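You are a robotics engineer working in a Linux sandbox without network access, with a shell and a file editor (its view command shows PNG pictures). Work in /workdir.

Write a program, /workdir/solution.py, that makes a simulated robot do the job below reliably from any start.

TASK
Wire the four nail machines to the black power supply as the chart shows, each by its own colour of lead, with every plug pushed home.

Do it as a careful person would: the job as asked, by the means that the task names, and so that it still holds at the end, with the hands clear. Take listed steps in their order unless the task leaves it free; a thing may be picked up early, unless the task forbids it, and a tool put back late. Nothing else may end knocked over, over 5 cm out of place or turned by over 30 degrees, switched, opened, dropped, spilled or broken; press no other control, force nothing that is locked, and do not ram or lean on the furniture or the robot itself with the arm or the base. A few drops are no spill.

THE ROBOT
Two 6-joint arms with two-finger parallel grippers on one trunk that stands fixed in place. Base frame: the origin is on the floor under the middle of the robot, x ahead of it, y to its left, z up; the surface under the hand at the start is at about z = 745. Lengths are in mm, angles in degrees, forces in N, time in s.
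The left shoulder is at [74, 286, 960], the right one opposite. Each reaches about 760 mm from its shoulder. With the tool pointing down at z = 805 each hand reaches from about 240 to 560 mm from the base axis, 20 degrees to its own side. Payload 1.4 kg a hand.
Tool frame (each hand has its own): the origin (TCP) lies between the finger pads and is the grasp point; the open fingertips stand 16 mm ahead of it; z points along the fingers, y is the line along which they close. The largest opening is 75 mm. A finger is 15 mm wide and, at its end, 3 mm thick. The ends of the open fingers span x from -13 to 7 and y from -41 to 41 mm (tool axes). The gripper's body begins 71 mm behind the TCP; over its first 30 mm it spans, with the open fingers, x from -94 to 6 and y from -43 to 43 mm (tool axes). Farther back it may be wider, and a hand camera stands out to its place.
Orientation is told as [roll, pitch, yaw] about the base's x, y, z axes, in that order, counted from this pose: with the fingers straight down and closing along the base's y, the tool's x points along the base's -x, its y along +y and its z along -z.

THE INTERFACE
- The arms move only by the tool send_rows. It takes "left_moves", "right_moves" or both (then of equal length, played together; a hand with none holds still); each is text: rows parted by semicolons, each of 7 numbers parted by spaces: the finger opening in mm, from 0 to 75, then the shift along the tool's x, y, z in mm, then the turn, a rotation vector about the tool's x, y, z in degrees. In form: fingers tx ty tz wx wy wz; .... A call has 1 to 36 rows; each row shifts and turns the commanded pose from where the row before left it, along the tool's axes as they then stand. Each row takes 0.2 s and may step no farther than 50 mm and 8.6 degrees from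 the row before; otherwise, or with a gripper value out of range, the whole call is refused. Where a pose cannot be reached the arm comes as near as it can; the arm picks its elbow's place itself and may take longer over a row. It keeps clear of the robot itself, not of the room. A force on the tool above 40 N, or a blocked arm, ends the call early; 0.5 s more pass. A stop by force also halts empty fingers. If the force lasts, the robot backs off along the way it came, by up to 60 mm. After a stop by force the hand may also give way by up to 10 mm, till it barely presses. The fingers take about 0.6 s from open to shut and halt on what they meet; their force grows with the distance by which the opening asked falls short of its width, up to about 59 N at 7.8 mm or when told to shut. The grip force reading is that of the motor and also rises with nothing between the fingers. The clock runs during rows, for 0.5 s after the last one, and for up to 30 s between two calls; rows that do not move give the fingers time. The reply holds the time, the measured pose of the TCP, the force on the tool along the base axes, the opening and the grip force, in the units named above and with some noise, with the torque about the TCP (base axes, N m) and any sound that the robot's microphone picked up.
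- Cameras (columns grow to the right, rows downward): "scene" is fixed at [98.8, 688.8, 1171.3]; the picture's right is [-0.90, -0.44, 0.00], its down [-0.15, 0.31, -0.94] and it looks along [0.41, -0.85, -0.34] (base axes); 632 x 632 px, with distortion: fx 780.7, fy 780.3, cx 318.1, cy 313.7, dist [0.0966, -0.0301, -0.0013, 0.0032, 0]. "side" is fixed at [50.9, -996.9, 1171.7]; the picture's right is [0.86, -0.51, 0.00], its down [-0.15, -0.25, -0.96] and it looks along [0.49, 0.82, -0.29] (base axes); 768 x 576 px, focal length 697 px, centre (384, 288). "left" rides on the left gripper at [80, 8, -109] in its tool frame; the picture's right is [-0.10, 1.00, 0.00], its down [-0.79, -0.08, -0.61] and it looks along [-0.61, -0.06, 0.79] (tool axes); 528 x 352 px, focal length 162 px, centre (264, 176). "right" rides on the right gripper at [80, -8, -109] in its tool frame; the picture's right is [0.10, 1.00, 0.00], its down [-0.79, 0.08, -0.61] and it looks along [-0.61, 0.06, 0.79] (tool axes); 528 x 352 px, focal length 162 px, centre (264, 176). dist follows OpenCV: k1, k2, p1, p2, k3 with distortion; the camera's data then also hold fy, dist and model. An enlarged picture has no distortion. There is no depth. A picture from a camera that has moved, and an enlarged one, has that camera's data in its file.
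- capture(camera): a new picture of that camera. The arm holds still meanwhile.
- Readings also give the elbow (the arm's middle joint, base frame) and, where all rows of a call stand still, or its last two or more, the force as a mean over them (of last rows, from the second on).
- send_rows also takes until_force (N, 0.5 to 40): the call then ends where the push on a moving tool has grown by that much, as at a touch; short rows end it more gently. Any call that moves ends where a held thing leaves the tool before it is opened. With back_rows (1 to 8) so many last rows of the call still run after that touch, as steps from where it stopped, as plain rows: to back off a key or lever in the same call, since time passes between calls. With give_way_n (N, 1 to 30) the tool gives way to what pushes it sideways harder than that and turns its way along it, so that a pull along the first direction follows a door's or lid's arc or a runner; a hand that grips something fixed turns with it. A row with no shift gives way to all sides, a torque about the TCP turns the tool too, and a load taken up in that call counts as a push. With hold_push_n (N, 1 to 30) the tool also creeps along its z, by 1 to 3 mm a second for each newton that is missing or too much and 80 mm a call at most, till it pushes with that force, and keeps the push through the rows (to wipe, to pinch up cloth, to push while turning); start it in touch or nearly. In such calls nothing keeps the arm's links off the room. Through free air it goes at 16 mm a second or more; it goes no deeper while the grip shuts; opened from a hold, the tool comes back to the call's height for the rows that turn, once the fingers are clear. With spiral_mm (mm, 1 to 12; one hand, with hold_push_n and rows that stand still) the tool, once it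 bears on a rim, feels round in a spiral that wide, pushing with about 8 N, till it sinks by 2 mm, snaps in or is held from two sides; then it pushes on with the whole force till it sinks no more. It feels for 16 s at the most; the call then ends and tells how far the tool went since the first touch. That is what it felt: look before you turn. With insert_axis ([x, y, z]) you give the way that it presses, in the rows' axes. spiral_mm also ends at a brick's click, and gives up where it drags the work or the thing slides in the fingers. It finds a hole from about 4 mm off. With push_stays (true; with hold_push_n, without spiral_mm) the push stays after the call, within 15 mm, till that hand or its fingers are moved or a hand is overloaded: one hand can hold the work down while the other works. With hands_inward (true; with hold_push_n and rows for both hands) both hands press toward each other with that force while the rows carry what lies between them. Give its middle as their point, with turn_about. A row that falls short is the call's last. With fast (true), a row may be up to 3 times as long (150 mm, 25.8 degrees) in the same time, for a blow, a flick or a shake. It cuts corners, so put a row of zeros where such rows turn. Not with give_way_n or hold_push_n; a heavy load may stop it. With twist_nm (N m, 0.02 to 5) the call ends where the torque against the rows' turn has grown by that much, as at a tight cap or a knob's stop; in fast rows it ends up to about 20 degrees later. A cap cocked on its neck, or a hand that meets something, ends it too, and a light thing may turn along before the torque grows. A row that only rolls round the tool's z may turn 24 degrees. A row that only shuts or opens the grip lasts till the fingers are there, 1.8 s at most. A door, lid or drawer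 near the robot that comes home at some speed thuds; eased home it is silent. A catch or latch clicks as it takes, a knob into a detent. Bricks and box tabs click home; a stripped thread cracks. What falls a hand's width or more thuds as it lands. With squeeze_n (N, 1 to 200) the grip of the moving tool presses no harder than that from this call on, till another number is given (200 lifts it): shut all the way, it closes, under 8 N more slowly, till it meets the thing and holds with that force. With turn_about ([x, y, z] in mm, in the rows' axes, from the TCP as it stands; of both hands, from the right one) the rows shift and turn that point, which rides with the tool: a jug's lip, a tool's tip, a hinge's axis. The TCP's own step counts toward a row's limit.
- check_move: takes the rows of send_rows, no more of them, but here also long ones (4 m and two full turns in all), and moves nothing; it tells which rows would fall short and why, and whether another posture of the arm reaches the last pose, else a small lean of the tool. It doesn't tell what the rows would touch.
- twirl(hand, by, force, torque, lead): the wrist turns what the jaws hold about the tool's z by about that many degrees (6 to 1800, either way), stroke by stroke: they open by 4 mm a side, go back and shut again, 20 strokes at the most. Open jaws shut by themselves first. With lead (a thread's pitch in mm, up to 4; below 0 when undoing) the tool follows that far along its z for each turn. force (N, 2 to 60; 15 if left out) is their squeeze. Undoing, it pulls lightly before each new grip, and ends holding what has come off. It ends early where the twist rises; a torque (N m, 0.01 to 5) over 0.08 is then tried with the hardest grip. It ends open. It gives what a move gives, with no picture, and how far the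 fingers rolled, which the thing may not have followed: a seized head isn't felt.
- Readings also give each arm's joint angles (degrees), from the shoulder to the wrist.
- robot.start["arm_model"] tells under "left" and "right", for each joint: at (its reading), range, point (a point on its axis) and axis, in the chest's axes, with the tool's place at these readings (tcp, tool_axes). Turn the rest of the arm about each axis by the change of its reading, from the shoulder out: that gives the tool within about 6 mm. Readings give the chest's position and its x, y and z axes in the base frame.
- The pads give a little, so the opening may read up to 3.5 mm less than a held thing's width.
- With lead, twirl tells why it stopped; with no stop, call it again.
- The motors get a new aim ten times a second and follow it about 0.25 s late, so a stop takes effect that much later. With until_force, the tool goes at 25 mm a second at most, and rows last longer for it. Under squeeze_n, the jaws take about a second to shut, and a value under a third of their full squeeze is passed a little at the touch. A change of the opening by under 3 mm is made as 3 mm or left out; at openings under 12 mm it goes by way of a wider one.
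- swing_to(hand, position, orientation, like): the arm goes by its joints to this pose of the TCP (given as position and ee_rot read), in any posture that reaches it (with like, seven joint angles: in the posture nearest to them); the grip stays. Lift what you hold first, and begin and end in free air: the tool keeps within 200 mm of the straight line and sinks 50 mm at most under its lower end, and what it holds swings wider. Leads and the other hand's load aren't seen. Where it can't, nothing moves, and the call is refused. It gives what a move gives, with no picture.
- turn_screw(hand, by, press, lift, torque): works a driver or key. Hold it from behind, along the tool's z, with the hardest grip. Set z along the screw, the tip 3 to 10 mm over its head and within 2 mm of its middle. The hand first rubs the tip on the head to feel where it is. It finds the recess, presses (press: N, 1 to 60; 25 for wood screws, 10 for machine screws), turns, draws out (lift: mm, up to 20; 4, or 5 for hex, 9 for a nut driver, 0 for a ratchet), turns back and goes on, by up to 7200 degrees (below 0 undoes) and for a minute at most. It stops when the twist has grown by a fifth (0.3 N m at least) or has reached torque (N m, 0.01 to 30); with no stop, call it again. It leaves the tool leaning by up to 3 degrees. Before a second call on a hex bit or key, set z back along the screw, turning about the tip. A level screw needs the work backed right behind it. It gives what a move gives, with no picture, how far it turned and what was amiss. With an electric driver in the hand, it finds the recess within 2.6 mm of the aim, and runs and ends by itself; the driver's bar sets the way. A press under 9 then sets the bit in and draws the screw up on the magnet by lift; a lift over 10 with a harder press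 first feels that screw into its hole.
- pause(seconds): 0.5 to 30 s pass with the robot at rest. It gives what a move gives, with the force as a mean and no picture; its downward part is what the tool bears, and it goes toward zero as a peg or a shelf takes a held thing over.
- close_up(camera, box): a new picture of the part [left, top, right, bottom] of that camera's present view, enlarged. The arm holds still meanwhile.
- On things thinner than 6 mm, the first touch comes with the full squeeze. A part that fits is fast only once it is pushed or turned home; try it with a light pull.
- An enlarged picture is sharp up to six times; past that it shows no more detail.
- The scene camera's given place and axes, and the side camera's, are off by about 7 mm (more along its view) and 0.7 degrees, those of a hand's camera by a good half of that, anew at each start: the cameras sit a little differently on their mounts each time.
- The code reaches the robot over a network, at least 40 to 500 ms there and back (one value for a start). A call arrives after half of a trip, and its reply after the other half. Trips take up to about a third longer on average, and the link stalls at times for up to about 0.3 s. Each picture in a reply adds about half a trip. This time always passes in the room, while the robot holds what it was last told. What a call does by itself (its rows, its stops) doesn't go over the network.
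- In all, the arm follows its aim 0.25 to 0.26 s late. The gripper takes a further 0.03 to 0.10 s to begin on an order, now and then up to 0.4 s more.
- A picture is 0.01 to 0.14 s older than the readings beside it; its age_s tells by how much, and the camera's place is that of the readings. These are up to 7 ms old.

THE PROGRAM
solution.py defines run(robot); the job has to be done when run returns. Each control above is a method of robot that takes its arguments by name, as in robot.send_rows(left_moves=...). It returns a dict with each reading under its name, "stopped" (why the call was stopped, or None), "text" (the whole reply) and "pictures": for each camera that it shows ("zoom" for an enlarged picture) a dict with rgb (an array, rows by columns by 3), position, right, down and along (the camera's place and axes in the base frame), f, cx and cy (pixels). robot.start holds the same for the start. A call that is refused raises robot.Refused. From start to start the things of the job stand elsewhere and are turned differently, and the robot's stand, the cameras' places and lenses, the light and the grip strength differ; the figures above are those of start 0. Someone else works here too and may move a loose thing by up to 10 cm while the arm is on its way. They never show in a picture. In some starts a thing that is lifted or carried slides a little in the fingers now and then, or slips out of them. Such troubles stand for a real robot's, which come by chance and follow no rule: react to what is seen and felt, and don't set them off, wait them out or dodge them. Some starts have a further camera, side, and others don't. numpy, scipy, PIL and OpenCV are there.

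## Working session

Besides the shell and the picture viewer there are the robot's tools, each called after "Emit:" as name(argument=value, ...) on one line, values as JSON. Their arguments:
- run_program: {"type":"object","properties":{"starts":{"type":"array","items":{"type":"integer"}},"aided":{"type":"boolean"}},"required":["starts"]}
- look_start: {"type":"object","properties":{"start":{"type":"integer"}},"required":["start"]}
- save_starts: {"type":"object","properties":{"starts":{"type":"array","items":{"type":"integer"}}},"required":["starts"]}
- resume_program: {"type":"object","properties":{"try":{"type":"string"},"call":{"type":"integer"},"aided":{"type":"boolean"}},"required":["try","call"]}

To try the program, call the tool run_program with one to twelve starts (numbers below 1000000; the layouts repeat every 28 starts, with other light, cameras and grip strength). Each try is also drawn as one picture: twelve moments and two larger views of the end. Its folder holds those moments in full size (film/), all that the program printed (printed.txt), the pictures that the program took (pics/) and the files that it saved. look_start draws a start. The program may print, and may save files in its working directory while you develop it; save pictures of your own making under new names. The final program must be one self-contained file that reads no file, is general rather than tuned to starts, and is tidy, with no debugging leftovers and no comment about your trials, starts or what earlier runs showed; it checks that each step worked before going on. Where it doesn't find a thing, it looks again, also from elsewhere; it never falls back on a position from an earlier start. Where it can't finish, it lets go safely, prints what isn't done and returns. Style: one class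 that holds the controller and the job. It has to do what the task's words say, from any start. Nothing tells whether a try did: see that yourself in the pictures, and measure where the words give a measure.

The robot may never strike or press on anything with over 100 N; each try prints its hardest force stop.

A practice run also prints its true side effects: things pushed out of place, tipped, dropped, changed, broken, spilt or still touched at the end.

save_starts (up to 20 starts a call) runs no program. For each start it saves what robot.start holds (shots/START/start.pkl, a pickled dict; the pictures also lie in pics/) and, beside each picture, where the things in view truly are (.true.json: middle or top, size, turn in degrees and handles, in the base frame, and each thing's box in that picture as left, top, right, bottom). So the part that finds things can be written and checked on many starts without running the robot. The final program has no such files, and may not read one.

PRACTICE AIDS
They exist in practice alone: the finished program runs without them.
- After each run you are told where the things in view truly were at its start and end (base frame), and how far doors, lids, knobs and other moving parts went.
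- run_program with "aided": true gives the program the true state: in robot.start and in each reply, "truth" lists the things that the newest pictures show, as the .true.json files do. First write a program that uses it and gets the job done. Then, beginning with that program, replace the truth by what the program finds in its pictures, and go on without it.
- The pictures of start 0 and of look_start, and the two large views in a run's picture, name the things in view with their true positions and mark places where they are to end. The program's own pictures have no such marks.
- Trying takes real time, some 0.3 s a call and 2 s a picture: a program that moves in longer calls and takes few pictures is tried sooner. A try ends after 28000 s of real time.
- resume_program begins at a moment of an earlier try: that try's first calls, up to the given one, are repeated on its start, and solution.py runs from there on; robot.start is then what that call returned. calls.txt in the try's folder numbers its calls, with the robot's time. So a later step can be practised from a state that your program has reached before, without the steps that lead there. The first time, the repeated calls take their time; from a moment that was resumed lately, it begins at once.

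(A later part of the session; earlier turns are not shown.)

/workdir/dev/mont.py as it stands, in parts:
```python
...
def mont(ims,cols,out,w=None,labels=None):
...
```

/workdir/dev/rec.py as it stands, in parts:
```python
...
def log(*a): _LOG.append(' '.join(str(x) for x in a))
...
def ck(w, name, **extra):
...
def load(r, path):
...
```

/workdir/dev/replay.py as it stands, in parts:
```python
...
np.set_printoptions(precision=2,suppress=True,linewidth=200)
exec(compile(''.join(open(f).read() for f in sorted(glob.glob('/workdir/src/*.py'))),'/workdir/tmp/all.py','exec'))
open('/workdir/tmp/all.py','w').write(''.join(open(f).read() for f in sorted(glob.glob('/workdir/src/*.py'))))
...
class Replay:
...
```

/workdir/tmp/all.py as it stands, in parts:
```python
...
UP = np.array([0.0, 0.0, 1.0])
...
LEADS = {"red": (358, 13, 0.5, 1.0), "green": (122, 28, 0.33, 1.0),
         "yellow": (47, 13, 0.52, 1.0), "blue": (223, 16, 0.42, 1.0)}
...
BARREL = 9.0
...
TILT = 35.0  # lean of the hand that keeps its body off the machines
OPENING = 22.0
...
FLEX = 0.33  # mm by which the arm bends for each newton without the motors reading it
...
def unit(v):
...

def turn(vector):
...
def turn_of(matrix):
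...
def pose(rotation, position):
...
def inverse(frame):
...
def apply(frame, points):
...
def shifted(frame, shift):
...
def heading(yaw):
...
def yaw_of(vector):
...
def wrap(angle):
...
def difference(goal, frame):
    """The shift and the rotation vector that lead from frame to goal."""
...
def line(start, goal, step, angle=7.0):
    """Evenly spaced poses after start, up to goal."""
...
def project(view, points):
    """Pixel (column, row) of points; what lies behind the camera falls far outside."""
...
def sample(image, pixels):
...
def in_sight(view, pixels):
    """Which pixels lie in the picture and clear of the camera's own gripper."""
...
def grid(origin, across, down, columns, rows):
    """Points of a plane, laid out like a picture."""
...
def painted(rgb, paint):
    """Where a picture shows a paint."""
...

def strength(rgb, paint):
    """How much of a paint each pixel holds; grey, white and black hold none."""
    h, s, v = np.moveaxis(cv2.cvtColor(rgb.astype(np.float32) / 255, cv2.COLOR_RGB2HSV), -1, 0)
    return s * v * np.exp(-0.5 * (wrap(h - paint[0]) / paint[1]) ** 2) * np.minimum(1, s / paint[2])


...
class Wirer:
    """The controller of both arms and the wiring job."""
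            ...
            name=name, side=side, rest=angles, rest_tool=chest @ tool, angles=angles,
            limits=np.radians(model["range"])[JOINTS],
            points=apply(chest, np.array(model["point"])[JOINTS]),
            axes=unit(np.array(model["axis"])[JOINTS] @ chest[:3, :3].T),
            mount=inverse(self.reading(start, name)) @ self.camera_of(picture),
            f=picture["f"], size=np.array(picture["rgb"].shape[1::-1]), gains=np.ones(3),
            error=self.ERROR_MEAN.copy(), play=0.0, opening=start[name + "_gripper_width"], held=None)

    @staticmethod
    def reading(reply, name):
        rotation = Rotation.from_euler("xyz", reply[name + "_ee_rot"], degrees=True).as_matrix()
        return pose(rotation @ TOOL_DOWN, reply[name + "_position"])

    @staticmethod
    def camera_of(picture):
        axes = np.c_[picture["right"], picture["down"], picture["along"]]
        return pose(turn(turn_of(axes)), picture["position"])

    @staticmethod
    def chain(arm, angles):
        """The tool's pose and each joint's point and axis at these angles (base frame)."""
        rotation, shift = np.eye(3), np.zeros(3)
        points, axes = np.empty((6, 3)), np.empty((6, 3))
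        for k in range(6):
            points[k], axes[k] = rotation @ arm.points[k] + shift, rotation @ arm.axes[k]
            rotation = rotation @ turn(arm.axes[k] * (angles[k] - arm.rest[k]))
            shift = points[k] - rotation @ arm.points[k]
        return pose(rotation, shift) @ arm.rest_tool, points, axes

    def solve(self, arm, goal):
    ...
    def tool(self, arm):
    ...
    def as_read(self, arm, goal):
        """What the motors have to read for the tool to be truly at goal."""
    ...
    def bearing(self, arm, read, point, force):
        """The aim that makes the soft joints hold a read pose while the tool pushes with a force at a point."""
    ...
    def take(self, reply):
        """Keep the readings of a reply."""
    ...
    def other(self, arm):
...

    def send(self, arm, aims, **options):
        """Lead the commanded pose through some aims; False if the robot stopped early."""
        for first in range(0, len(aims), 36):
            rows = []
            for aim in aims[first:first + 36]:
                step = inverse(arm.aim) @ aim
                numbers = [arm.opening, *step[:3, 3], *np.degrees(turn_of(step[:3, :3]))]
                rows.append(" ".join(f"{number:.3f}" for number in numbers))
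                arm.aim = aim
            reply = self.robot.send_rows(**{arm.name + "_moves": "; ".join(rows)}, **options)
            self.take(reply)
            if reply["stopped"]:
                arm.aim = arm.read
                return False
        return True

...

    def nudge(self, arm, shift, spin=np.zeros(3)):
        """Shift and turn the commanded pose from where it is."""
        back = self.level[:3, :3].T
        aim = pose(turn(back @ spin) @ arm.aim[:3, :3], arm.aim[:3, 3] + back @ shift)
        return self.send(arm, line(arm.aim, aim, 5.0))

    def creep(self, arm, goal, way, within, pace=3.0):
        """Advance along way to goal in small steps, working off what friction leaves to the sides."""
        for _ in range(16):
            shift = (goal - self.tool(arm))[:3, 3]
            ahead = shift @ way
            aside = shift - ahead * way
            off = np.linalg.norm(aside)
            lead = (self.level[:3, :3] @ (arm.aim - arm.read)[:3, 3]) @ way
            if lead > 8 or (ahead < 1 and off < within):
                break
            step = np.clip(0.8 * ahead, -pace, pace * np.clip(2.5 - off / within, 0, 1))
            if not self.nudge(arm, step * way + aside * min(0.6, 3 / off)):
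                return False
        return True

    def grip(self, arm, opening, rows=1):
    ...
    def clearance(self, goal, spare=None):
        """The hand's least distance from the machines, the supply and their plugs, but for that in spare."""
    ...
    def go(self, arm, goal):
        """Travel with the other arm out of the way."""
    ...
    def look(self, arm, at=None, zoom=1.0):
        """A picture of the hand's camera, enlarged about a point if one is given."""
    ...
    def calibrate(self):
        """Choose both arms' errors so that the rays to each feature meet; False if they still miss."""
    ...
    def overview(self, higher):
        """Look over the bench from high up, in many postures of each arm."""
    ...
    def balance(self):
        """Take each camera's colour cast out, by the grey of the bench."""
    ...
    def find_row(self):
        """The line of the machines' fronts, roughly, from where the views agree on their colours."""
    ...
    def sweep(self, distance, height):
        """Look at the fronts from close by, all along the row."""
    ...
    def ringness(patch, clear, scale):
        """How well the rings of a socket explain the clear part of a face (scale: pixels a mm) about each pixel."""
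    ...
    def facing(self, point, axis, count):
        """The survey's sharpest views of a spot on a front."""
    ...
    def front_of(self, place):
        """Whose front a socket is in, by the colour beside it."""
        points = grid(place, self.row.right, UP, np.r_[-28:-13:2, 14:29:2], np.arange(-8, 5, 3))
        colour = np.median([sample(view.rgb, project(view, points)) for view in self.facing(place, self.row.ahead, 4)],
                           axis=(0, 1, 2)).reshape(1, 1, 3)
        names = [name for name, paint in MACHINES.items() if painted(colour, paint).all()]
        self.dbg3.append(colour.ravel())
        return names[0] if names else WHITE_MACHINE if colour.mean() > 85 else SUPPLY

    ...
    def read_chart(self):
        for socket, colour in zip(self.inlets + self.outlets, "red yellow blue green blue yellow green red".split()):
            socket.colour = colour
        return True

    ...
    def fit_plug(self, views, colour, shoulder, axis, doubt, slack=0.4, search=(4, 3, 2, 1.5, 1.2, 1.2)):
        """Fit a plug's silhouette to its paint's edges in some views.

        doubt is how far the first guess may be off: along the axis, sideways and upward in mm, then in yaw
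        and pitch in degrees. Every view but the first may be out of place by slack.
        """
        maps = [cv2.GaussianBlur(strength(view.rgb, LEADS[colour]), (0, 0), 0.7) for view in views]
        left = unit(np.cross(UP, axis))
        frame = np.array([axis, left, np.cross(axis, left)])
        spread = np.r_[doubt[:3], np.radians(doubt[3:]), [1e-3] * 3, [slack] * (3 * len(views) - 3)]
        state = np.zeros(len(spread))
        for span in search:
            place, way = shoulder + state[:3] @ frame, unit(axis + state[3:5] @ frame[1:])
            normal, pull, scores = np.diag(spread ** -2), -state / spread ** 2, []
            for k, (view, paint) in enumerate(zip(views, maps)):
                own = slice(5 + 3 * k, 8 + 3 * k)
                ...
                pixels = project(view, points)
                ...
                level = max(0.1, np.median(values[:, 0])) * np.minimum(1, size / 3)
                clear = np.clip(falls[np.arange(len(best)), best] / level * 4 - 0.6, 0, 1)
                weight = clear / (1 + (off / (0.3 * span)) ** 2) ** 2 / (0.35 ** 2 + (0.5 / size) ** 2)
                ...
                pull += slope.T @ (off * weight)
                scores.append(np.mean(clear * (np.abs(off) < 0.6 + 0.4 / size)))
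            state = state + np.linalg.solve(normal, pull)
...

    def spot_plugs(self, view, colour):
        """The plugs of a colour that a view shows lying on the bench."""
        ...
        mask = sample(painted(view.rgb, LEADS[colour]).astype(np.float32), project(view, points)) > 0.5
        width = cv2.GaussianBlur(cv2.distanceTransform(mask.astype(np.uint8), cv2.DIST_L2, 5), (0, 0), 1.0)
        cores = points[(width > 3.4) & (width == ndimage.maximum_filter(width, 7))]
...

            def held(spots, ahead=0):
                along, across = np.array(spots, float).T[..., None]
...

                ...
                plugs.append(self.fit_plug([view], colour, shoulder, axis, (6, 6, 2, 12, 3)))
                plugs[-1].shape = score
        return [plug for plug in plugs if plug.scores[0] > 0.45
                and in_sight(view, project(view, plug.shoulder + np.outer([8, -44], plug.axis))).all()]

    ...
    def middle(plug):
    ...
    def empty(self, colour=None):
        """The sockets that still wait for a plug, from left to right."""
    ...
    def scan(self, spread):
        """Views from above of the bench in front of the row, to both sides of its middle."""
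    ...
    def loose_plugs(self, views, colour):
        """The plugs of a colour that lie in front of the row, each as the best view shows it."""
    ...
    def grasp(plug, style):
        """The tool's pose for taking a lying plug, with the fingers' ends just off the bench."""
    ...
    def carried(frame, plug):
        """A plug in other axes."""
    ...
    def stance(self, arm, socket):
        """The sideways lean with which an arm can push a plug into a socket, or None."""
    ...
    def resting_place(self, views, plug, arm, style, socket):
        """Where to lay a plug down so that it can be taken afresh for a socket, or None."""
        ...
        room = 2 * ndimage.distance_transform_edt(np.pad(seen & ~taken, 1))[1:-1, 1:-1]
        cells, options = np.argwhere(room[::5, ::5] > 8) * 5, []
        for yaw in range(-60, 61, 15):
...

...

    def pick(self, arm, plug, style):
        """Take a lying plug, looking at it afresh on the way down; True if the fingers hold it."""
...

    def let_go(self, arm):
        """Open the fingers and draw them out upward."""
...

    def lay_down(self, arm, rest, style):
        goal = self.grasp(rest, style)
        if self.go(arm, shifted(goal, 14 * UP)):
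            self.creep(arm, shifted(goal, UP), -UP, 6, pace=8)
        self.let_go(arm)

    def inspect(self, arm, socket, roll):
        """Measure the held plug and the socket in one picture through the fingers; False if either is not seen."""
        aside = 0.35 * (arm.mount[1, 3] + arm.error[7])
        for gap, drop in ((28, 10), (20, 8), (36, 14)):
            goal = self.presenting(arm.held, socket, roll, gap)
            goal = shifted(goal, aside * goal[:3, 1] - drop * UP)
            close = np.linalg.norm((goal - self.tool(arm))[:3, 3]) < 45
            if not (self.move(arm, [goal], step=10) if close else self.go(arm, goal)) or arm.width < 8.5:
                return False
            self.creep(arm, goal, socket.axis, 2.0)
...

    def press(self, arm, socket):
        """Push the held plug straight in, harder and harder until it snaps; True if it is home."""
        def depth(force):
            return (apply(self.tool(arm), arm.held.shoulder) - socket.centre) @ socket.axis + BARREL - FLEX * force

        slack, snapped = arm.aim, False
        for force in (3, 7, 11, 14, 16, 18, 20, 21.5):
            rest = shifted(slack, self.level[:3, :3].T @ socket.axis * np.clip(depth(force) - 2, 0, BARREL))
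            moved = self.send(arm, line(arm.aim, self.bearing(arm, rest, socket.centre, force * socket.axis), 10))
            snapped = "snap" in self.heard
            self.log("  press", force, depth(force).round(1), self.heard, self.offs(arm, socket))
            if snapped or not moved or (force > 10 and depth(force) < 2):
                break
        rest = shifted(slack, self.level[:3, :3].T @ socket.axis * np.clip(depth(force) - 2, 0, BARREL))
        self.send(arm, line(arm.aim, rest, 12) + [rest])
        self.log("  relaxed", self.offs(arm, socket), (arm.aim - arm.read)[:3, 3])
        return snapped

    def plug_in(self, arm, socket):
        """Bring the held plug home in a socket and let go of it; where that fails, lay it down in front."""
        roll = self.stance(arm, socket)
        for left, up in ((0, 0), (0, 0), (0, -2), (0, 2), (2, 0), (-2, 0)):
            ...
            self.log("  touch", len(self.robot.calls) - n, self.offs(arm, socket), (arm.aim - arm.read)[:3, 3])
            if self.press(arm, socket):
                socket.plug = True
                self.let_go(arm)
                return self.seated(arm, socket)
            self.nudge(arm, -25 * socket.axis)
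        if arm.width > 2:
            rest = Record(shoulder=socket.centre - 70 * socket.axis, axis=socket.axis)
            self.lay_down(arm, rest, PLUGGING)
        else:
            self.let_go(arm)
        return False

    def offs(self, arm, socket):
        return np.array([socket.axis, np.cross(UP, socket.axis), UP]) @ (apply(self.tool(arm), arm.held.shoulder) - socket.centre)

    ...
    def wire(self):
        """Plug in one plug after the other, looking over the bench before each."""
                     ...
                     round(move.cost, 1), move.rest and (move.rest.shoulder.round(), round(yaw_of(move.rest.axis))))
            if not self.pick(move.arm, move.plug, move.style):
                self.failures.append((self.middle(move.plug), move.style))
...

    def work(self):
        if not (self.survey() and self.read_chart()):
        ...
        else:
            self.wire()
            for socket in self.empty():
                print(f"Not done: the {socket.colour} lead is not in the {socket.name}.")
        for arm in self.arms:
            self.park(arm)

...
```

View /workdir/tmp/m.png

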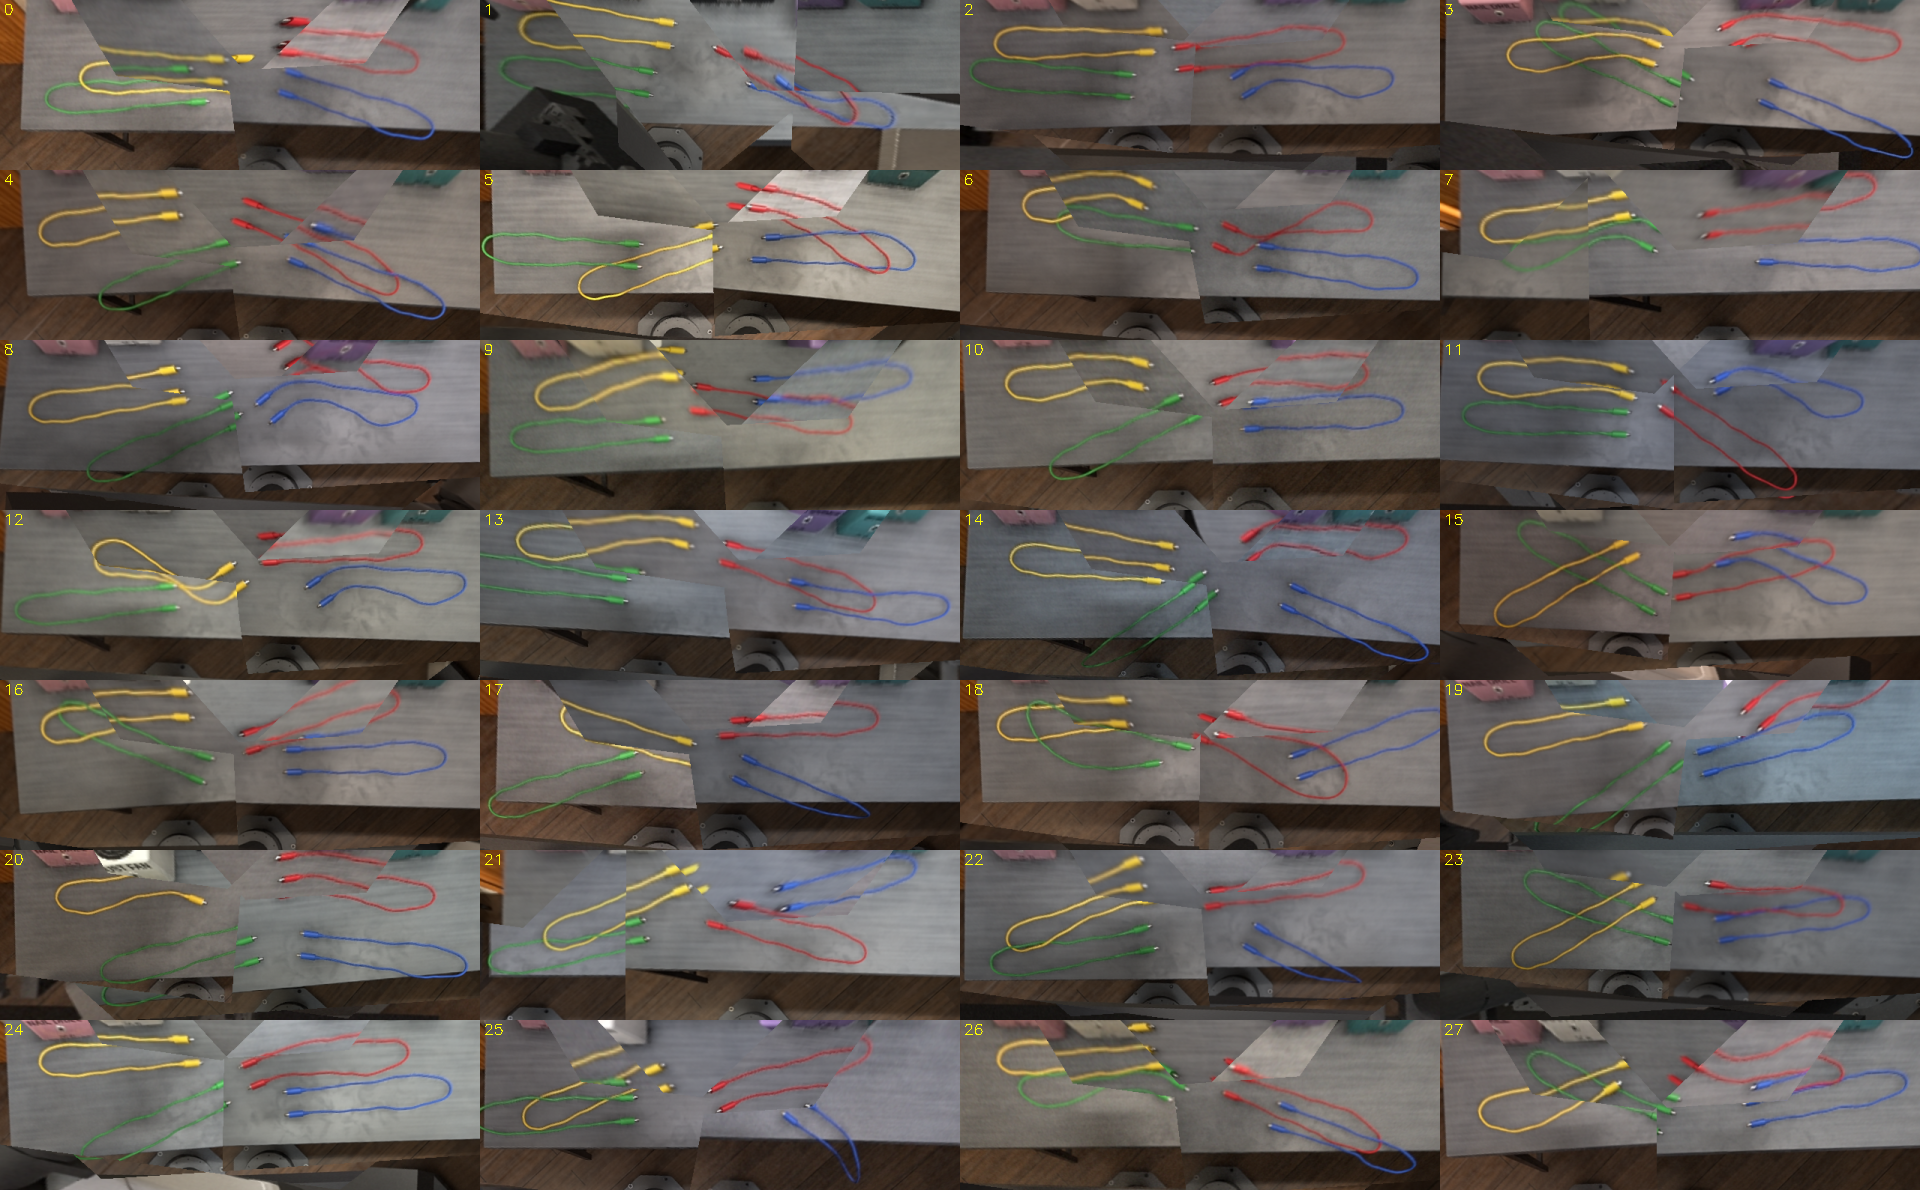

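```bash
cd /workdir && cat > dev/lead.py <<'E'
from replay import *
r=Replay('runs/'+sys.argv[1]);w=Wirer(r);a,b=int(sys.argv[2]),int(sys.argv[3])
for i,(n,k,c) in enumerate(r.calls):
    if n!='send_rows':continue
    w.take(c)
    for arm in w.arms:
        if arm.name+'_moves' in k:
            rows=k[arm.name+'_moves'].split(';')
            for row in rows:
                v=np.array(row.split(),float);arm.aim=arm.aim@pose(turn(np.radians(v[4:])),v[1:4])
            if c['stopped']: arm.aim=arm.read
            if a<=i+1<=b: print(i+1,arm.name[0],len(rows),v[0],arm.width,arm.read[:3,3].round(),(arm.aim-arm.read)[:3,3].round(),np.degrees(difference(arm.aim,arm.read)[1]).round(),arm.force.round(),c['stopped'] or '',c.get('heard',''))
E
python3 dev/lead.py 012_start2 222 240; python3 dev/lead.py 012_start2 291 306; python3 dev/lead.py 012_start3 738 745
```

```text
222 l 1 0.0 11.0 [ 402. -210.  789.] [-41.   7. -38.] [ 4.  7. -4.] [ 5. -1.  7.]  
223 l 1 0.0 11.0 [ 402. -210.  788.] [-44.   8. -40.] [ 4.  7. -4.] [5. 0. 7.]  
224 l 1 0.0 11.0 [ 401. -211.  788.] [-47.   9. -43.] [ 5.  8. -4.] [ 7. -5.  5.]  
225 l 1 0.0 11.0 [ 400. -211.  788.] [-49.  10. -45.] [ 5.  8. -5.] [5. 0. 6.]  
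226 l 1 0.0 11.0 [ 399. -211.  788.] [-51.  11. -48.] [ 5.  9. -5.] [ 6. -1.  6.]  
227 l 1 0.0 11.0 [ 399. -211.  787.] [-54.  13. -50.] [ 6.  9. -5.] [ 6. -2.  6.]  
228 l 1 0.0 11.0 [ 398. -211.  786.] [-55.  14. -52.] [ 6.  9. -5.] [ 6. -1.  6.]  
230 l 11 0.0 11.0 [ 376. -197.  807.] [-11. -14. -25.] [ 1. -0. -2.] [-0.  7. -3.]  
231 l 2 22.0 22.0 [ 373. -207.  827.] [ -8.  -3. -45.] [ 3.  1. -1.] [-0.  0. -0.]  
232 l 9 22.0 22.0 [ 362. -201.  855.] [ -5.  -8. -32.] [ 2.  0. -0.] [ 0. -0. -1.]  
233 l 17 22.0 22.0 [402. 137. 917.] [ -2. -10. -20.] [ 3.  1. -0.] [ 1. -1.  1.]  
235 l 8 22.0 22.0 [272. 135. 920.] [ -1. -10. -22.] [ 3.  0. -0.] [ 1. -1.  0.]  
237 l 15 22.0 22.0 [262. 431. 984.] [  1. -14.  -6.] [ 3.  1. -1.] [-1. -1.  0.]  
238 r 14 22.0 21.8 [ 414. -176.  895.] [-1.  2.  1.] [-0.  0. -0.] [-3. -1. -0.]  
240 r 8 22.0 21.8 [ 285. -182.  899.] [-2.  3. -2.] [ 0. -0. -0.] [2. 0. 1.]  
291 r 10 22.0 22.0 [ 412. -176.  898.] [ 1.  1. -1.] [-0.  0. -0.] [-9. -4. -1.]  
293 r 8 22.0 22.0 [ 281. -182.  896.] [2. 2. 1.] [ 0. -0. -0.] [1. 1. 0.]  
295 r 12 22.0 22.0 [ 263. -423.  978.] [-1.  3. -0.] [0. 0. 0.] [ 4. -1.  2.]  
296 l 16 22.0 22.0 [402. 140. 921.] [ -1. -11. -24.] [ 3.  1. -0.] [-1.  1. -1.]  
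298 l 8 22.0 22.0 [272. 134. 919.] [ -1. -11. -21.] [ 3.  0. -0.] [2. 1. 0.]  
300 l 10 22.0 22.0 [412.  87. 854.] [ -2.  -7. -28.] [ 3.  1. -1.] [-1.  0.  1.]  
302 l 3 22.0 22.0 [414.  87. 812.] [ -3.  -5. -27.] [ 3.  1. -1.] [-0. -0.  2.]  
304 l 2 22.0 22.0 [413.  87. 805.] [ -3.  -5. -27.] [ 3.  1. -0.] [ 0. -1.  1.]  
305 l 2 0.0 0.0 [413.  87. 804.] [ -2.  -5. -26.] [ 3.  1. -1.] [ 0. -0.  1.]  
306 l 2 22.0 22.0 [413.  87. 804.] [ -2.  -5. -26.] [ 3.  1. -1.] [0. 0. 0.]  
738 l 2 22.0 22.1 [390.  15. 764.] [ 1.  5. -2.] [ 1. -0. -0.] [-1.  0.  0.]  
739 l 1 22.0 22.1 [389.  14. 762.] [ 2.  5. -3.] [ 1. -0. -0.] [ 4. -3. -1.]  
740 l 2 0.0 11.6 [389.  16. 762.] [ 1.  4. -2.] [ 0. -0. -0.] [-2.  1.  1.]  
741 l 28 0.0 11.9 [424. -49. 783.] [-25. -40.  -5.] [-7.  4. -3.] [5. 7. 4.]  
742 l 1 0.0 11.9 [424. -50. 783.] [-27. -43.  -5.] [-7.  4. -3.] [4. 9. 4.]  
743 l 1 0.0 11.9 [423. -50. 783.] [-28. -45.  -5.] [-8.  4. -4.] [9. 5. 2.]  
744 l 1 0.0 11.9 [423. -50. 783.] [-30. -47.  -5.] [-8.  4. -4.] [ 1. 10.  3.]  
745 l 1 0.0 11.9 [423. -51. 783.] [-31. -49.  -5.] [-8.  4. -4.] [5. 9. 4.]  
```

```bash
cd /workdir && cat >> dev/replay.py <<'E'
import re as _re
def at(run,call,cache={}):
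    """Wirer state of the last checkpoint before `call`, with readings just before that call."""
    run='/workdir/runs/'+run
    if run not in cache: cache[run]=Replay(run)
    r=cache[run];cks=sorted(int(_re.findall(r'ck_(\d+)',f)[0]) for f in glob.glob(run+'/ck_[0-9]*.pkl'))
    n=max([c for c in cks if c<call] or cks[:1])
    w=Wirer.__new__(Wirer);w.__dict__,_=pickle.load(open(f'{run}/ck_{n}.pkl','rb'));w.robot=r
    for nm,k,c in r.calls[min(n,max(0,call-9)):call-1]:
        if nm=='send_rows': w.take(c)
    r.i=call-1;return w
def view_at(run,call):
    w=at(run,call);nm,k,c=w.robot.calls[call-1]
    return w,w.look(w.arms[k['camera']=='right'],None if nm=='capture' else np.zeros(3),2)
Wirer.log=lambda s,*a:print(*a)
Wirer.ck=lambda s:None
E
python3 - <<'E'
import sys;sys.path.insert(0,'dev')
from replay import *
ims=[]
for run,c,col in (('012_start0',230,'yellow'),('012_start0',273,'yellow'),('012_start0',381,'red'),('012_start3',390,'yellow'),('012_start2',131,'blue'),('012_start0',218,'green'),('012_start3',729,'yellow'),('012_start3',771,'yellow')):
    w,v=view_at(run,c);ims.append(v.rgb[...,::-1].copy());print(c,v.camera[:3,3],[(p.shoulder,p.scores) for p in w.spot_plugs(v,col)])
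mont(ims,4,'tmp/m.png',400)
E
cat runs/012_start[023]/log.txt | grep -E "touch| press " | awk '{ if ($2=="touch") printf "\n"; else printf "%s:%s ", $3,$4 }'
```

```text
230 [383.61  87.07 120.93] [(array([344.26, -61.4 ,   5.62]), array([0.97]))]
273 [284.39 -29.95 181.95] [(array([389.03, -64.24,   8.28]), array([1.]))]
381 [460.05 262.41 177.18] []
390 [424.2  103.18 194.05] [(array([386.46,   7.49,   5.53]), array([1.]))]
131 [300.65   6.29 187.46] []
218 [400.48 -89.5  134.21] []
729 [295.55 -68.55 156.7 ] [(array([387.05,   5.31,   6.48]), array([0.88]))]
771 [410.16  37.82 158.59] [(array([391.  , -78.85,   7.16]), array([0.85]))]

3:3.2 7:5.6 11:7.2 14:7.6 16:12.0 
3:2.4 7:4.1 11:5.6 14:9.7 
3:3.0 7:6.0 11:7.3 14:12.0 
3:1.3 7:4.7 11:8.7 
3:1.0 7:4.5 11:5.8 14:9.3 
3:3.9 7:5.4 11:7.5 14:11.1 
3:2.1 7:7.3 11:9.3 14:9.9 16:10.4 18:10.7 20:12.9 21.5:13.4 
3:3.5 7:6.2 11:10.3 
3:3.4 7:4.9 11:9.3 
3:3.2 7:4.3 11:8.7 14:11.4 
3:0.4 7:4.5 11:9.0 
3:1.1 7:1.1 11:4.9 14:9.7 
3:-1.0 7:2.4 11:3.6 14:7.5 
3:2.6 7:5.1 11:7.1 14:11.4 
3:-0.4 7:3.0 11:7.2 
3:-1.0 7:2.2 11:2.6 14:2.9 16:6.8 
```

View /workdir/tmp/m.png

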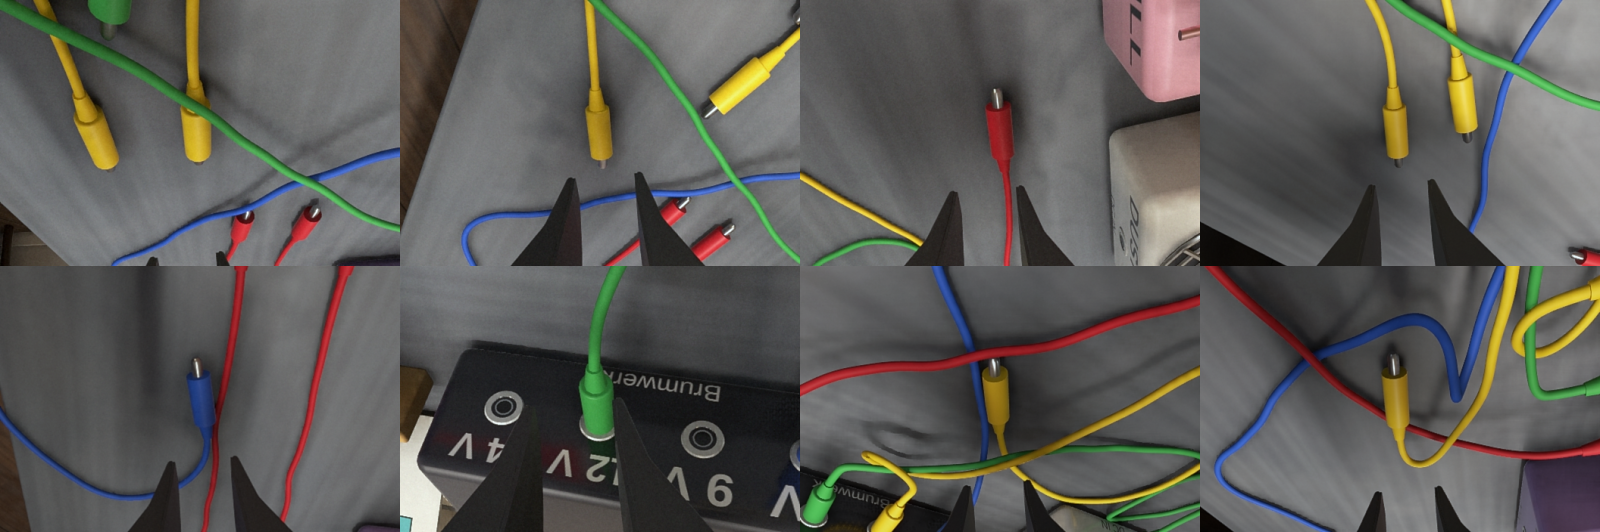

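```bash
cd /workdir && cat > dev/ed.py <<'E'
def sub(f,a,b):
    f='/workdir/src/'+f+'.py';s=open(f).read();assert s.count(a)==1,(s.count(a),a);open(f,'w').write(s.replace(a,b))
def span(f,a,b,new):
    f='/workdir/src/'+f+'.py';s=open(f).read();i=s.index(a);j=s.index(b,i+1) if b else len(s);open(f,'w').write(s[:i]+new+s[j:])
E
python3 - <<'E'
import sys;sys.path.insert(0,'dev')
from ed import *
sub('00_head','def strength(','''def cabled(rgb, but=None):
    """Where a picture shows any lead, but for one colour."""
    masks = [painted(rgb, (hue, tolerance, 0.75 * least, 1.0))
             for colour, (hue, tolerance, least, _) in LEADS.items() if colour != but]
    return np.any(masks, axis=0).astype(np.float32)


def strength(''')
span('00_head','HOLDS =','FLEX =','''BODY_HOLD, NECK_HOLD = -13.0, -36.0  # where along a plug the fingers' ends can take it
# Grips: where, whether the hand faces against the plug, and its lean. Only the first can push a plug in.
PLUGGING = Record(hold=BODY_HOLD, flip=0, tilt=TILT)
GRIPS = [PLUGGING] + [Record(hold=hold, flip=flip, tilt=tilt)
                      for hold, flip, tilt in product((BODY_HOLD, NECK_HOLD), (0, 180), (25, 5))]
ORDER = ("blue", "red", "yellow", "green")
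STRAIN = 16.0  # the hand trails its command by more than this only where something holds it back
''')
span('10_arm','    def send(','    def nudge(','''    def send(self, arm, aims):
        """Lead the commanded pose through some aims; False if the robot stopped early."""
        for first in range(0, len(aims), 36):
            rows = []
            for aim in aims[first:first + 36]:
                step = inverse(arm.aim) @ aim
                numbers = [arm.opening, *step[:3, 3], *np.degrees(turn_of(step[:3, :3]))]
                rows.append(" ".join(f"{number:.3f}" for number in numbers))
                arm.aim = aim
            reply = self.robot.send_rows(**{arm.name + "_moves": "; ".join(rows)})
            self.take(reply)
            if reply["stopped"] or "out of reach" in reply["text"]:
                arm.aim = arm.read
            if reply["stopped"]:
                return False
        return True

    def lag(self, arm):
        """How far the command is ahead of the hand."""
        return self.level[:3, :3] @ (arm.aim - arm.read)[:3, 3]

    def move(self, arm, goals, step=30.0):
        """Go along straight lines through poses; a carried lead that pulls taut turns the hand back."""
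        aims = [arm.aim]
        for goal in goals:
            aims += line(aims[-1], self.as_read(arm, goal), min(step, 20) if arm.held else step, 8.0)
        if not arm.held:
            return self.send(arm, aims[1:] + aims[-1:])
        done = 0
        for k in range(1, len(aims)):
            if k + 1 == len(aims) or np.linalg.norm((aims[k] - aims[done])[:3, 3]) > 35:
                if not self.send(arm, aims[done + 1:k + 1]) or arm.width < 2:
                    return False
                if np.linalg.norm(self.lag(arm)) > STRAIN:
                    self.log("  STRAIN", self.lag(arm))
                    self.send(arm, aims[max(0, done - 1):k][::-1])
                    return False
                done = k
        return True

''')
span('10_arm','            lead = (self.level','                break','''            if (ahead < 1 and off < within) or np.linalg.norm(self.lag(arm)) > 0.7 * STRAIN:
''')
sub('30_plugs','''        left = unit(np.cross(UP, axis))
''','''        covers = [cabled(view.rgb, colour) for view in views]
        left = unit(np.cross(UP, axis))
''')
sub('30_plugs',"for k, (view, paint) in enumerate(zip(views, maps)):","for k, (view, paint, cover) in enumerate(zip(views, maps, covers)):")
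sub('30_plugs',"                clear = np.clip(falls[np.arange(len(best)), best] / level * 4 - 0.6, 0, 1)","""                shown = 1 - sample(cover, (pixels - outward * size[:, None])[None])[0]
                clear = shown * np.clip(falls[np.arange(len(best)), best] / level * 4 - 0.6, 0, 1)""")
sub('30_plugs',"scores.append(np.mean(clear * (np.abs(off) < 0.6 + 0.4 / size)))","scores.append(np.mean(clear * (np.abs(off) < 0.6 + 0.4 / size)) / max(0.7, shown.mean()))")
sub('30_plugs','''        width = cv2.GaussianBlur(cv2.distanceTransform''','''        cover = cabled(view.rgb, colour)
        mask |= (ndimage.binary_closing(mask, np.ones((3, 3)), 5)
                 & ndimage.binary_dilation(sample(cover, project(view, points)) > 0.3, iterations=2))
        width = cv2.GaussianBlur(cv2.distanceTransform''')
span('30_plugs','            def held(','            i, j =','''            def held(image, spots, ahead=0):
                along, across = np.array(spots, float).T[..., None]
                pixels = project(view, shoulders + axes * (along + ahead) + sides * across)
                return sample(image, pixels.reshape(-1, len(spots), 2)).mean(1).reshape(pixels.shape[:2])

            score = (held(np.maximum(paint, 0.6 * cover), inner) - 0.5 * held(paint, outer)
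                     - 0.5 * held(paint, [(0, -3), (0, 0), (0, 3)], lead[..., None]))
''')
sub('30_plugs',"                plugs[-1].shape = score\n","")
sub('30_plugs',"np.outer([8, -44], plug.axis)","np.outer([0, -34], plug.axis)")

span('40_plan','    @staticmethod\n    def cables','    @staticmethod\n    def grasp','''    @staticmethod
    def crowding(views, plug, along, opening):
        """How much other cable, from 0 to 1, open fingers would come down on at a place along a plug."""
        points = grid((plug.shoulder + along * plug.axis) * [1, 1, 0], plug.axis, np.cross(UP, plug.axis),
                      np.arange(-8, 8.1), np.arange(-opening / 2 - 2, opening / 2 + 2.1))
        points = np.concatenate([points + height * UP for height in range(2, 40, 2)])
        taken = np.ones(points.shape[:2])
        for view in views:
            pixels = project(view, points)
            cover = cv2.dilate(cabled(view.rgb, plug.colour), np.ones((3, 3)))
            taken = np.minimum(taken, np.maximum(sample(cover, pixels), ~in_sight(view, pixels) & (view is not views[0])))
        return min(1.0, taken.reshape(19, -1).max(0).sum() / 120)

''')
span('40_plan','        cells, options = np.argwhere',None,'''        cells, options = np.argwhere(room[::6, ::6] > 6) * 6, []
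        for yaw in range(-60, 61, 15):
            way = np.array([np.cos(np.radians(yaw)), -np.sin(np.radians(yaw))]) / 2
            free = np.min([ndimage.map_coordinates(room, (cells + along * way).T, order=1) + spare
                           for along, spare in ((0, 0), (18, 6), (-18, 6), (-45, 16))], axis=0)
            places, axis = points[cells[:, 0], cells[:, 1]], heading(yaw_of(row.ahead) + yaw)
            costs = (np.linalg.norm(places - self.middle(plug), axis=1) / 100 + np.maximum(0, 28 - free) / 5
                     + np.linalg.norm(places - socket.centre, axis=1) / 200 + abs(yaw) / 60)
            options += [(cost, place + 4 * UP + 14 * axis, axis) for cost, place in zip(costs, places)]
        spring = min(0.8, 0.4 + 0.2 * socket.regrips)
        for _, shoulder, axis in sorted(options, key=lambda option: option[0])[:4000]:
            laid = Record(shoulder=shoulder, axis=axis)
            sprung = Record(shoulder=shoulder, axis=heading(yaw_of(axis) + spring * wrap(yaw_of(plug.axis) - yaw_of(axis))))
            if (any(all(self.ease(taker, self.grasp(lie, PLUGGING)) > 7 for lie in (sprung, laid)) for taker in takers)
                    and self.ease(arm, self.grasp(laid, style)) > 3):
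                return laid
        return None

    def failed(self, plug):
        """The picks that went wrong where a plug lies."""
        return [failure for failure in self.failures if np.linalg.norm(failure.place - self.middle(plug)) < 20]

    def choose(self, views):
        """The most promising next move: a plug, its socket, the arm and grip, and where to regrip if need be."""
        options = []
        for rank, colour in enumerate(ORDER):
            sockets = self.empty(colour)
            plugs = self.loose_plugs(views, colour) if sockets else []
            if len(plugs) == 2:
                right = np.cross(plugs[0].axis + plugs[1].axis, UP)
                plugs.sort(key=lambda plug: plug.shoulder @ right)
            for plug in plugs:
                plug.crowding = self.crowding([plug.view] + views, plug, BODY_HOLD, OPENING)
            sockets and self.log("seen", colour, [(*p.shoulder[:2].round(), round(yaw_of(p.axis)), p.scores[0].round(2),
                                                   round(float(p.crowding), 1)) for p in plugs])
            for (i, plug), arm, style in product(enumerate(plugs), self.arms, GRIPS):
                ease = self.ease(arm, self.grasp(plug, style))
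                if ease < 1:
                    continue
                cost = (2.5 * rank + 8 * len(sockets) + 3 * plug.crowding + max(0, 5 - ease) / 5
                        + 0.15 * GRIPS.index(style) + 20 * max(0, 0.7 - plug.scores[0])
                        + sum(0.7 + (failure.style == style) for failure in self.failed(plug)))
                for j, socket in enumerate(sockets):
                    direct = style == PLUGGING and self.stance(arm, socket) is not None
                    crossed = len(plugs) == 2 and i != j
                    options.append(Record(cost=cost + (2 + socket.regrips) * (not direct) + 5 * crossed, plug=plug,
                                          arm=arm, style=style, socket=socket, direct=direct, rest=None))
        for move in sorted(options, key=lambda option: option.cost)[:16]:
            if not move.direct:
                move.rest = self.resting_place(views, move.plug, move.arm, move.style, move.socket)
            if move.direct or move.rest:
                return move
        return None
''')
span('50_act','    def pick(','    def let_go(','''    def locate_plug(self, arm, plug, style):
        """Come down over a lying plug and measure it from close by: the plug, or None, and the two views."""
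        above = Record(hold=BODY_HOLD, flip=style.flip, tilt=style.tilt)
        self.go(arm, shifted(self.grasp(plug, above), 60 * UP))
        high = self.look(arm, self.middle(plug), 3)
        seen = [self.fit_plug([high], plug.colour, plug.shoulder, plug.axis, (4, 4, 2, 8, 2))]
        seen += [other for other in self.spot_plugs(high, plug.colour)
                 if other.axis @ plug.axis > 0.95 and np.linalg.norm(other.shoulder - plug.shoulder) < 15]
        plug = max(seen, key=lambda other: other.scores[0])
        if plug.scores[0] < 0.5:
            self.log("pick: not there", plug.scores)
            return None, []
        self.move(arm, [shifted(self.grasp(plug, above), 24 * UP)], step=12)
        views = [self.look(arm, self.middle(plug), 3), high]
        plug = self.fit_plug(views, plug.colour, plug.shoulder, plug.axis, (4, 4, 2, 5, 2))
        self.log("pick", plug.shoulder, yaw_of(plug.axis).round(), plug.axis[2].round(2), plug.scores)
        return plug if plug.scores[0] > 0.5 else None, views

    def pick(self, arm, plug, style, overhead):
        """Take a lying plug; the fingers come down where no other cable is and slide along to it."""
        failure = Record(place=self.middle(plug), style=style, landing=None)
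        self.failures.append(failure)
        arm.opening = OPENING
        plug, views = self.locate_plug(arm, plug, style)
        if plug is None:
            return False
        goal, axis = self.grasp(plug, style), unit(plug.axis * [1, 1, 0])

        def risk(landing):
            along, opening = landing
            return (self.crowding(views[::-1] + overhead, plug, along, opening) + abs(along - style.hold) / 200
                    + sum(other.landing == landing for other in self.failed(plug))
                    + 9 * (self.ease(arm, shifted(goal, (along - style.hold) * axis)) < 0))

        landings = [(style.hold, OPENING - 3), (-44, 14), (-56, 14), (12, 14), (24, 14)]
        along, arm.opening = failure.landing = min(landings, key=risk)
        down = shifted(goal, (along - style.hold) * axis)
        self.log("  landing", along, np.array([risk(landing) for landing in landings]))
        self.move(arm, [shifted(end, 45 * UP) for end in (goal, down) if along != style.hold] + [shifted(down, 17 * UP)], 10)
        self.creep(arm, shifted(down, 15 * UP), -UP, 1.5)
        self.creep(arm, down, -UP, 2.0, pace=6)
        if along != style.hold:
            self.grip(arm, OPENING)
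            self.creep(arm, goal, axis * np.sign(style.hold - along), 2.0, pace=8)
        self.grip(arm, 0, 2)
        arm.held = self.carried(inverse(self.tool(arm)), plug)
        arm.held.shoulder[1] = arm.held.axis[1] = 0
        self.log("  width", arm.width, (self.tool(arm) - goal)[:3, 3], self.lag(arm), self.robot.last[arm.name + "_grip_force"])
        least, most = (9.5, 11.4) if style.hold == BODY_HOLD else (2.5, 11.4)
        if (least < arm.width < most and np.linalg.norm((self.tool(arm) - goal)[:3, 3]) < 6
                and self.move(arm, [shifted(goal, 8 * UP - 15 * axis)], step=6)):
            self.failures.pop()
            return True
        self.let_go(arm)
        return False

''')
span('50_act','    def lay_down(','    def inspect(','''    def lay_down(self, arm, rest, style):
        """Put the held plug on the bench at rest, or where it is if its lead won't go that far."""
        if arm.width > 2:
            goal = self.grasp(rest, style)
            if not self.go(arm, shifted(goal, 12 * UP)) and arm.width > 2:
                here = self.tool(arm)
                goal = shifted(here, (goal - here)[2, 3] * UP)
                while self.clearance(goal) < 8:
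                    goal = shifted(goal, -10 * self.row.ahead)
                self.move(arm, [shifted(goal, (here - goal)[2, 3] * UP), shifted(goal, 12 * UP)])
            if arm.width > 2:
                self.creep(arm, shifted(goal, UP), -UP, 6, pace=8)
        self.let_go(arm)

''')
span('50_act','    def press(','    def plug_in(','''    def press(self, arm, socket):
        """Push the held plug straight in, harder and harder until it snaps; returns how far it went."""
        def depth(force):
            return (apply(self.tool(arm), arm.held.shoulder) - socket.centre) @ socket.axis + BARREL - FLEX * force

        def rest():
            return shifted(touch, self.level[:3, :3].T @ socket.axis * np.clip(depths[-1] - depths[0], 0, BARREL))

        touch = shifted(arm.aim, -self.level[:3, :3].T @ socket.axis * max(0, self.lag(arm) @ socket.axis - 3))
        depths = [depth(0)]
        for force in (3, 7, 11, 14, 16, 18, 20, 21.5):
            moved = self.send(arm, line(arm.aim, self.bearing(arm, rest(), socket.centre, force * socket.axis), 12))
            depths.append(depth(force))
            snapped = "snap" in self.heard
            if snapped or not moved or (force > 10 and depths[-1] - depths[1] < 1.5 and depths[-1] < 3.5):
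                break
        self.send(arm, line(arm.aim, rest(), 12) + [rest()])
        self.log("  press", force, snapped, np.round(depths, 1), self.offs(arm, socket), self.lag(arm))
        return snapped or (depths[-1] - depths[1] > 4.5 and depths[-1] > 5.5)

''')
span('50_act','            if self.press(arm, socket):','    def offs(','''            if self.press(arm, socket):
                socket.plug = True
                self.let_go(arm)
                return True
            if not self.move(arm, goals[:1], step=6):
                break
        self.lay_down(arm, Record(shoulder=socket.centre - 70 * socket.axis, axis=socket.axis), PLUGGING)
        return False

''')
span('50_act','            if not self.pick(move.arm','    def work(','''            if not self.pick(move.arm, move.plug, move.style, views):
                continue
            if move.direct:
                self.plug_in(move.arm, move.socket)
            else:
                move.socket.regrips += 1
                self.lay_down(move.arm, move.rest, move.style)

''')
sub('50_act','''            self.wire()
''','''            self.wire()
            self.ck()
            self.scan(150)
''')
sub('25_chart','socket.colour = colour','socket.colour, socket.regrips = colour, 0')
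sub('20_survey','colour.mean() > 85','colour.mean() > 60')
E
cat > dev/t5.py <<'E'
from replay import *
r=Replay('runs/'+sys.argv[1]);w=Wirer(r)
w.overview(0);w.calibrate();w.balance();w.row=w.find_row();w.sweep(60,130);w.calibrate();print(w.dbg[1:],w.row)
w.robot=None
pickle.dump(w.__dict__,open('tmp/w6.pkl','wb'))
E
cat > dev/t6.py <<'E'
from replay import *
w=Wirer.__new__(Wirer);w.__dict__=pickle.load(open('tmp/w6.pkl','rb'))
P=np.array(eval(sys.argv[1]))
ims=[];lab=[]
for p in P:
  vs=w.facing(p,w.row.ahead,10)
  for v in vs[::-1]:
    a=np.arange(-20,20.01,1.);px=project(v,grid(p,w.row.right,-UP,a,a))
    im=sample(v.rgb,px)
    sc=w.ringness(im,in_sight(v,px),1.0)[16:25,16:25].max()
    ims.append(im[...,::-1]);lab.append('%.2f %d'%(sc,yaw_of(p-v.camera[:3,3])))
mont(ims,10,'tmp/m.png',140,lab)
E
export OMP_NUM_THREADS=1 OPENBLAS_NUM_THREADS=1; python3 dev/t5.py 012_start3; python3 dev/t6.py "[[468,-366.8,25.2],[444.5,324.7,26]]"
```

```text
(5502, np.float64(0.0013106416896990075)) namespace(middle=array([468.88, -21.42,   0.  ]), ahead=array([ 1.  ,  0.03, -0.  ]), right=array([ 0.03, -1.  ,  0.  ]), half=np.float64(358.80356609870046))
```

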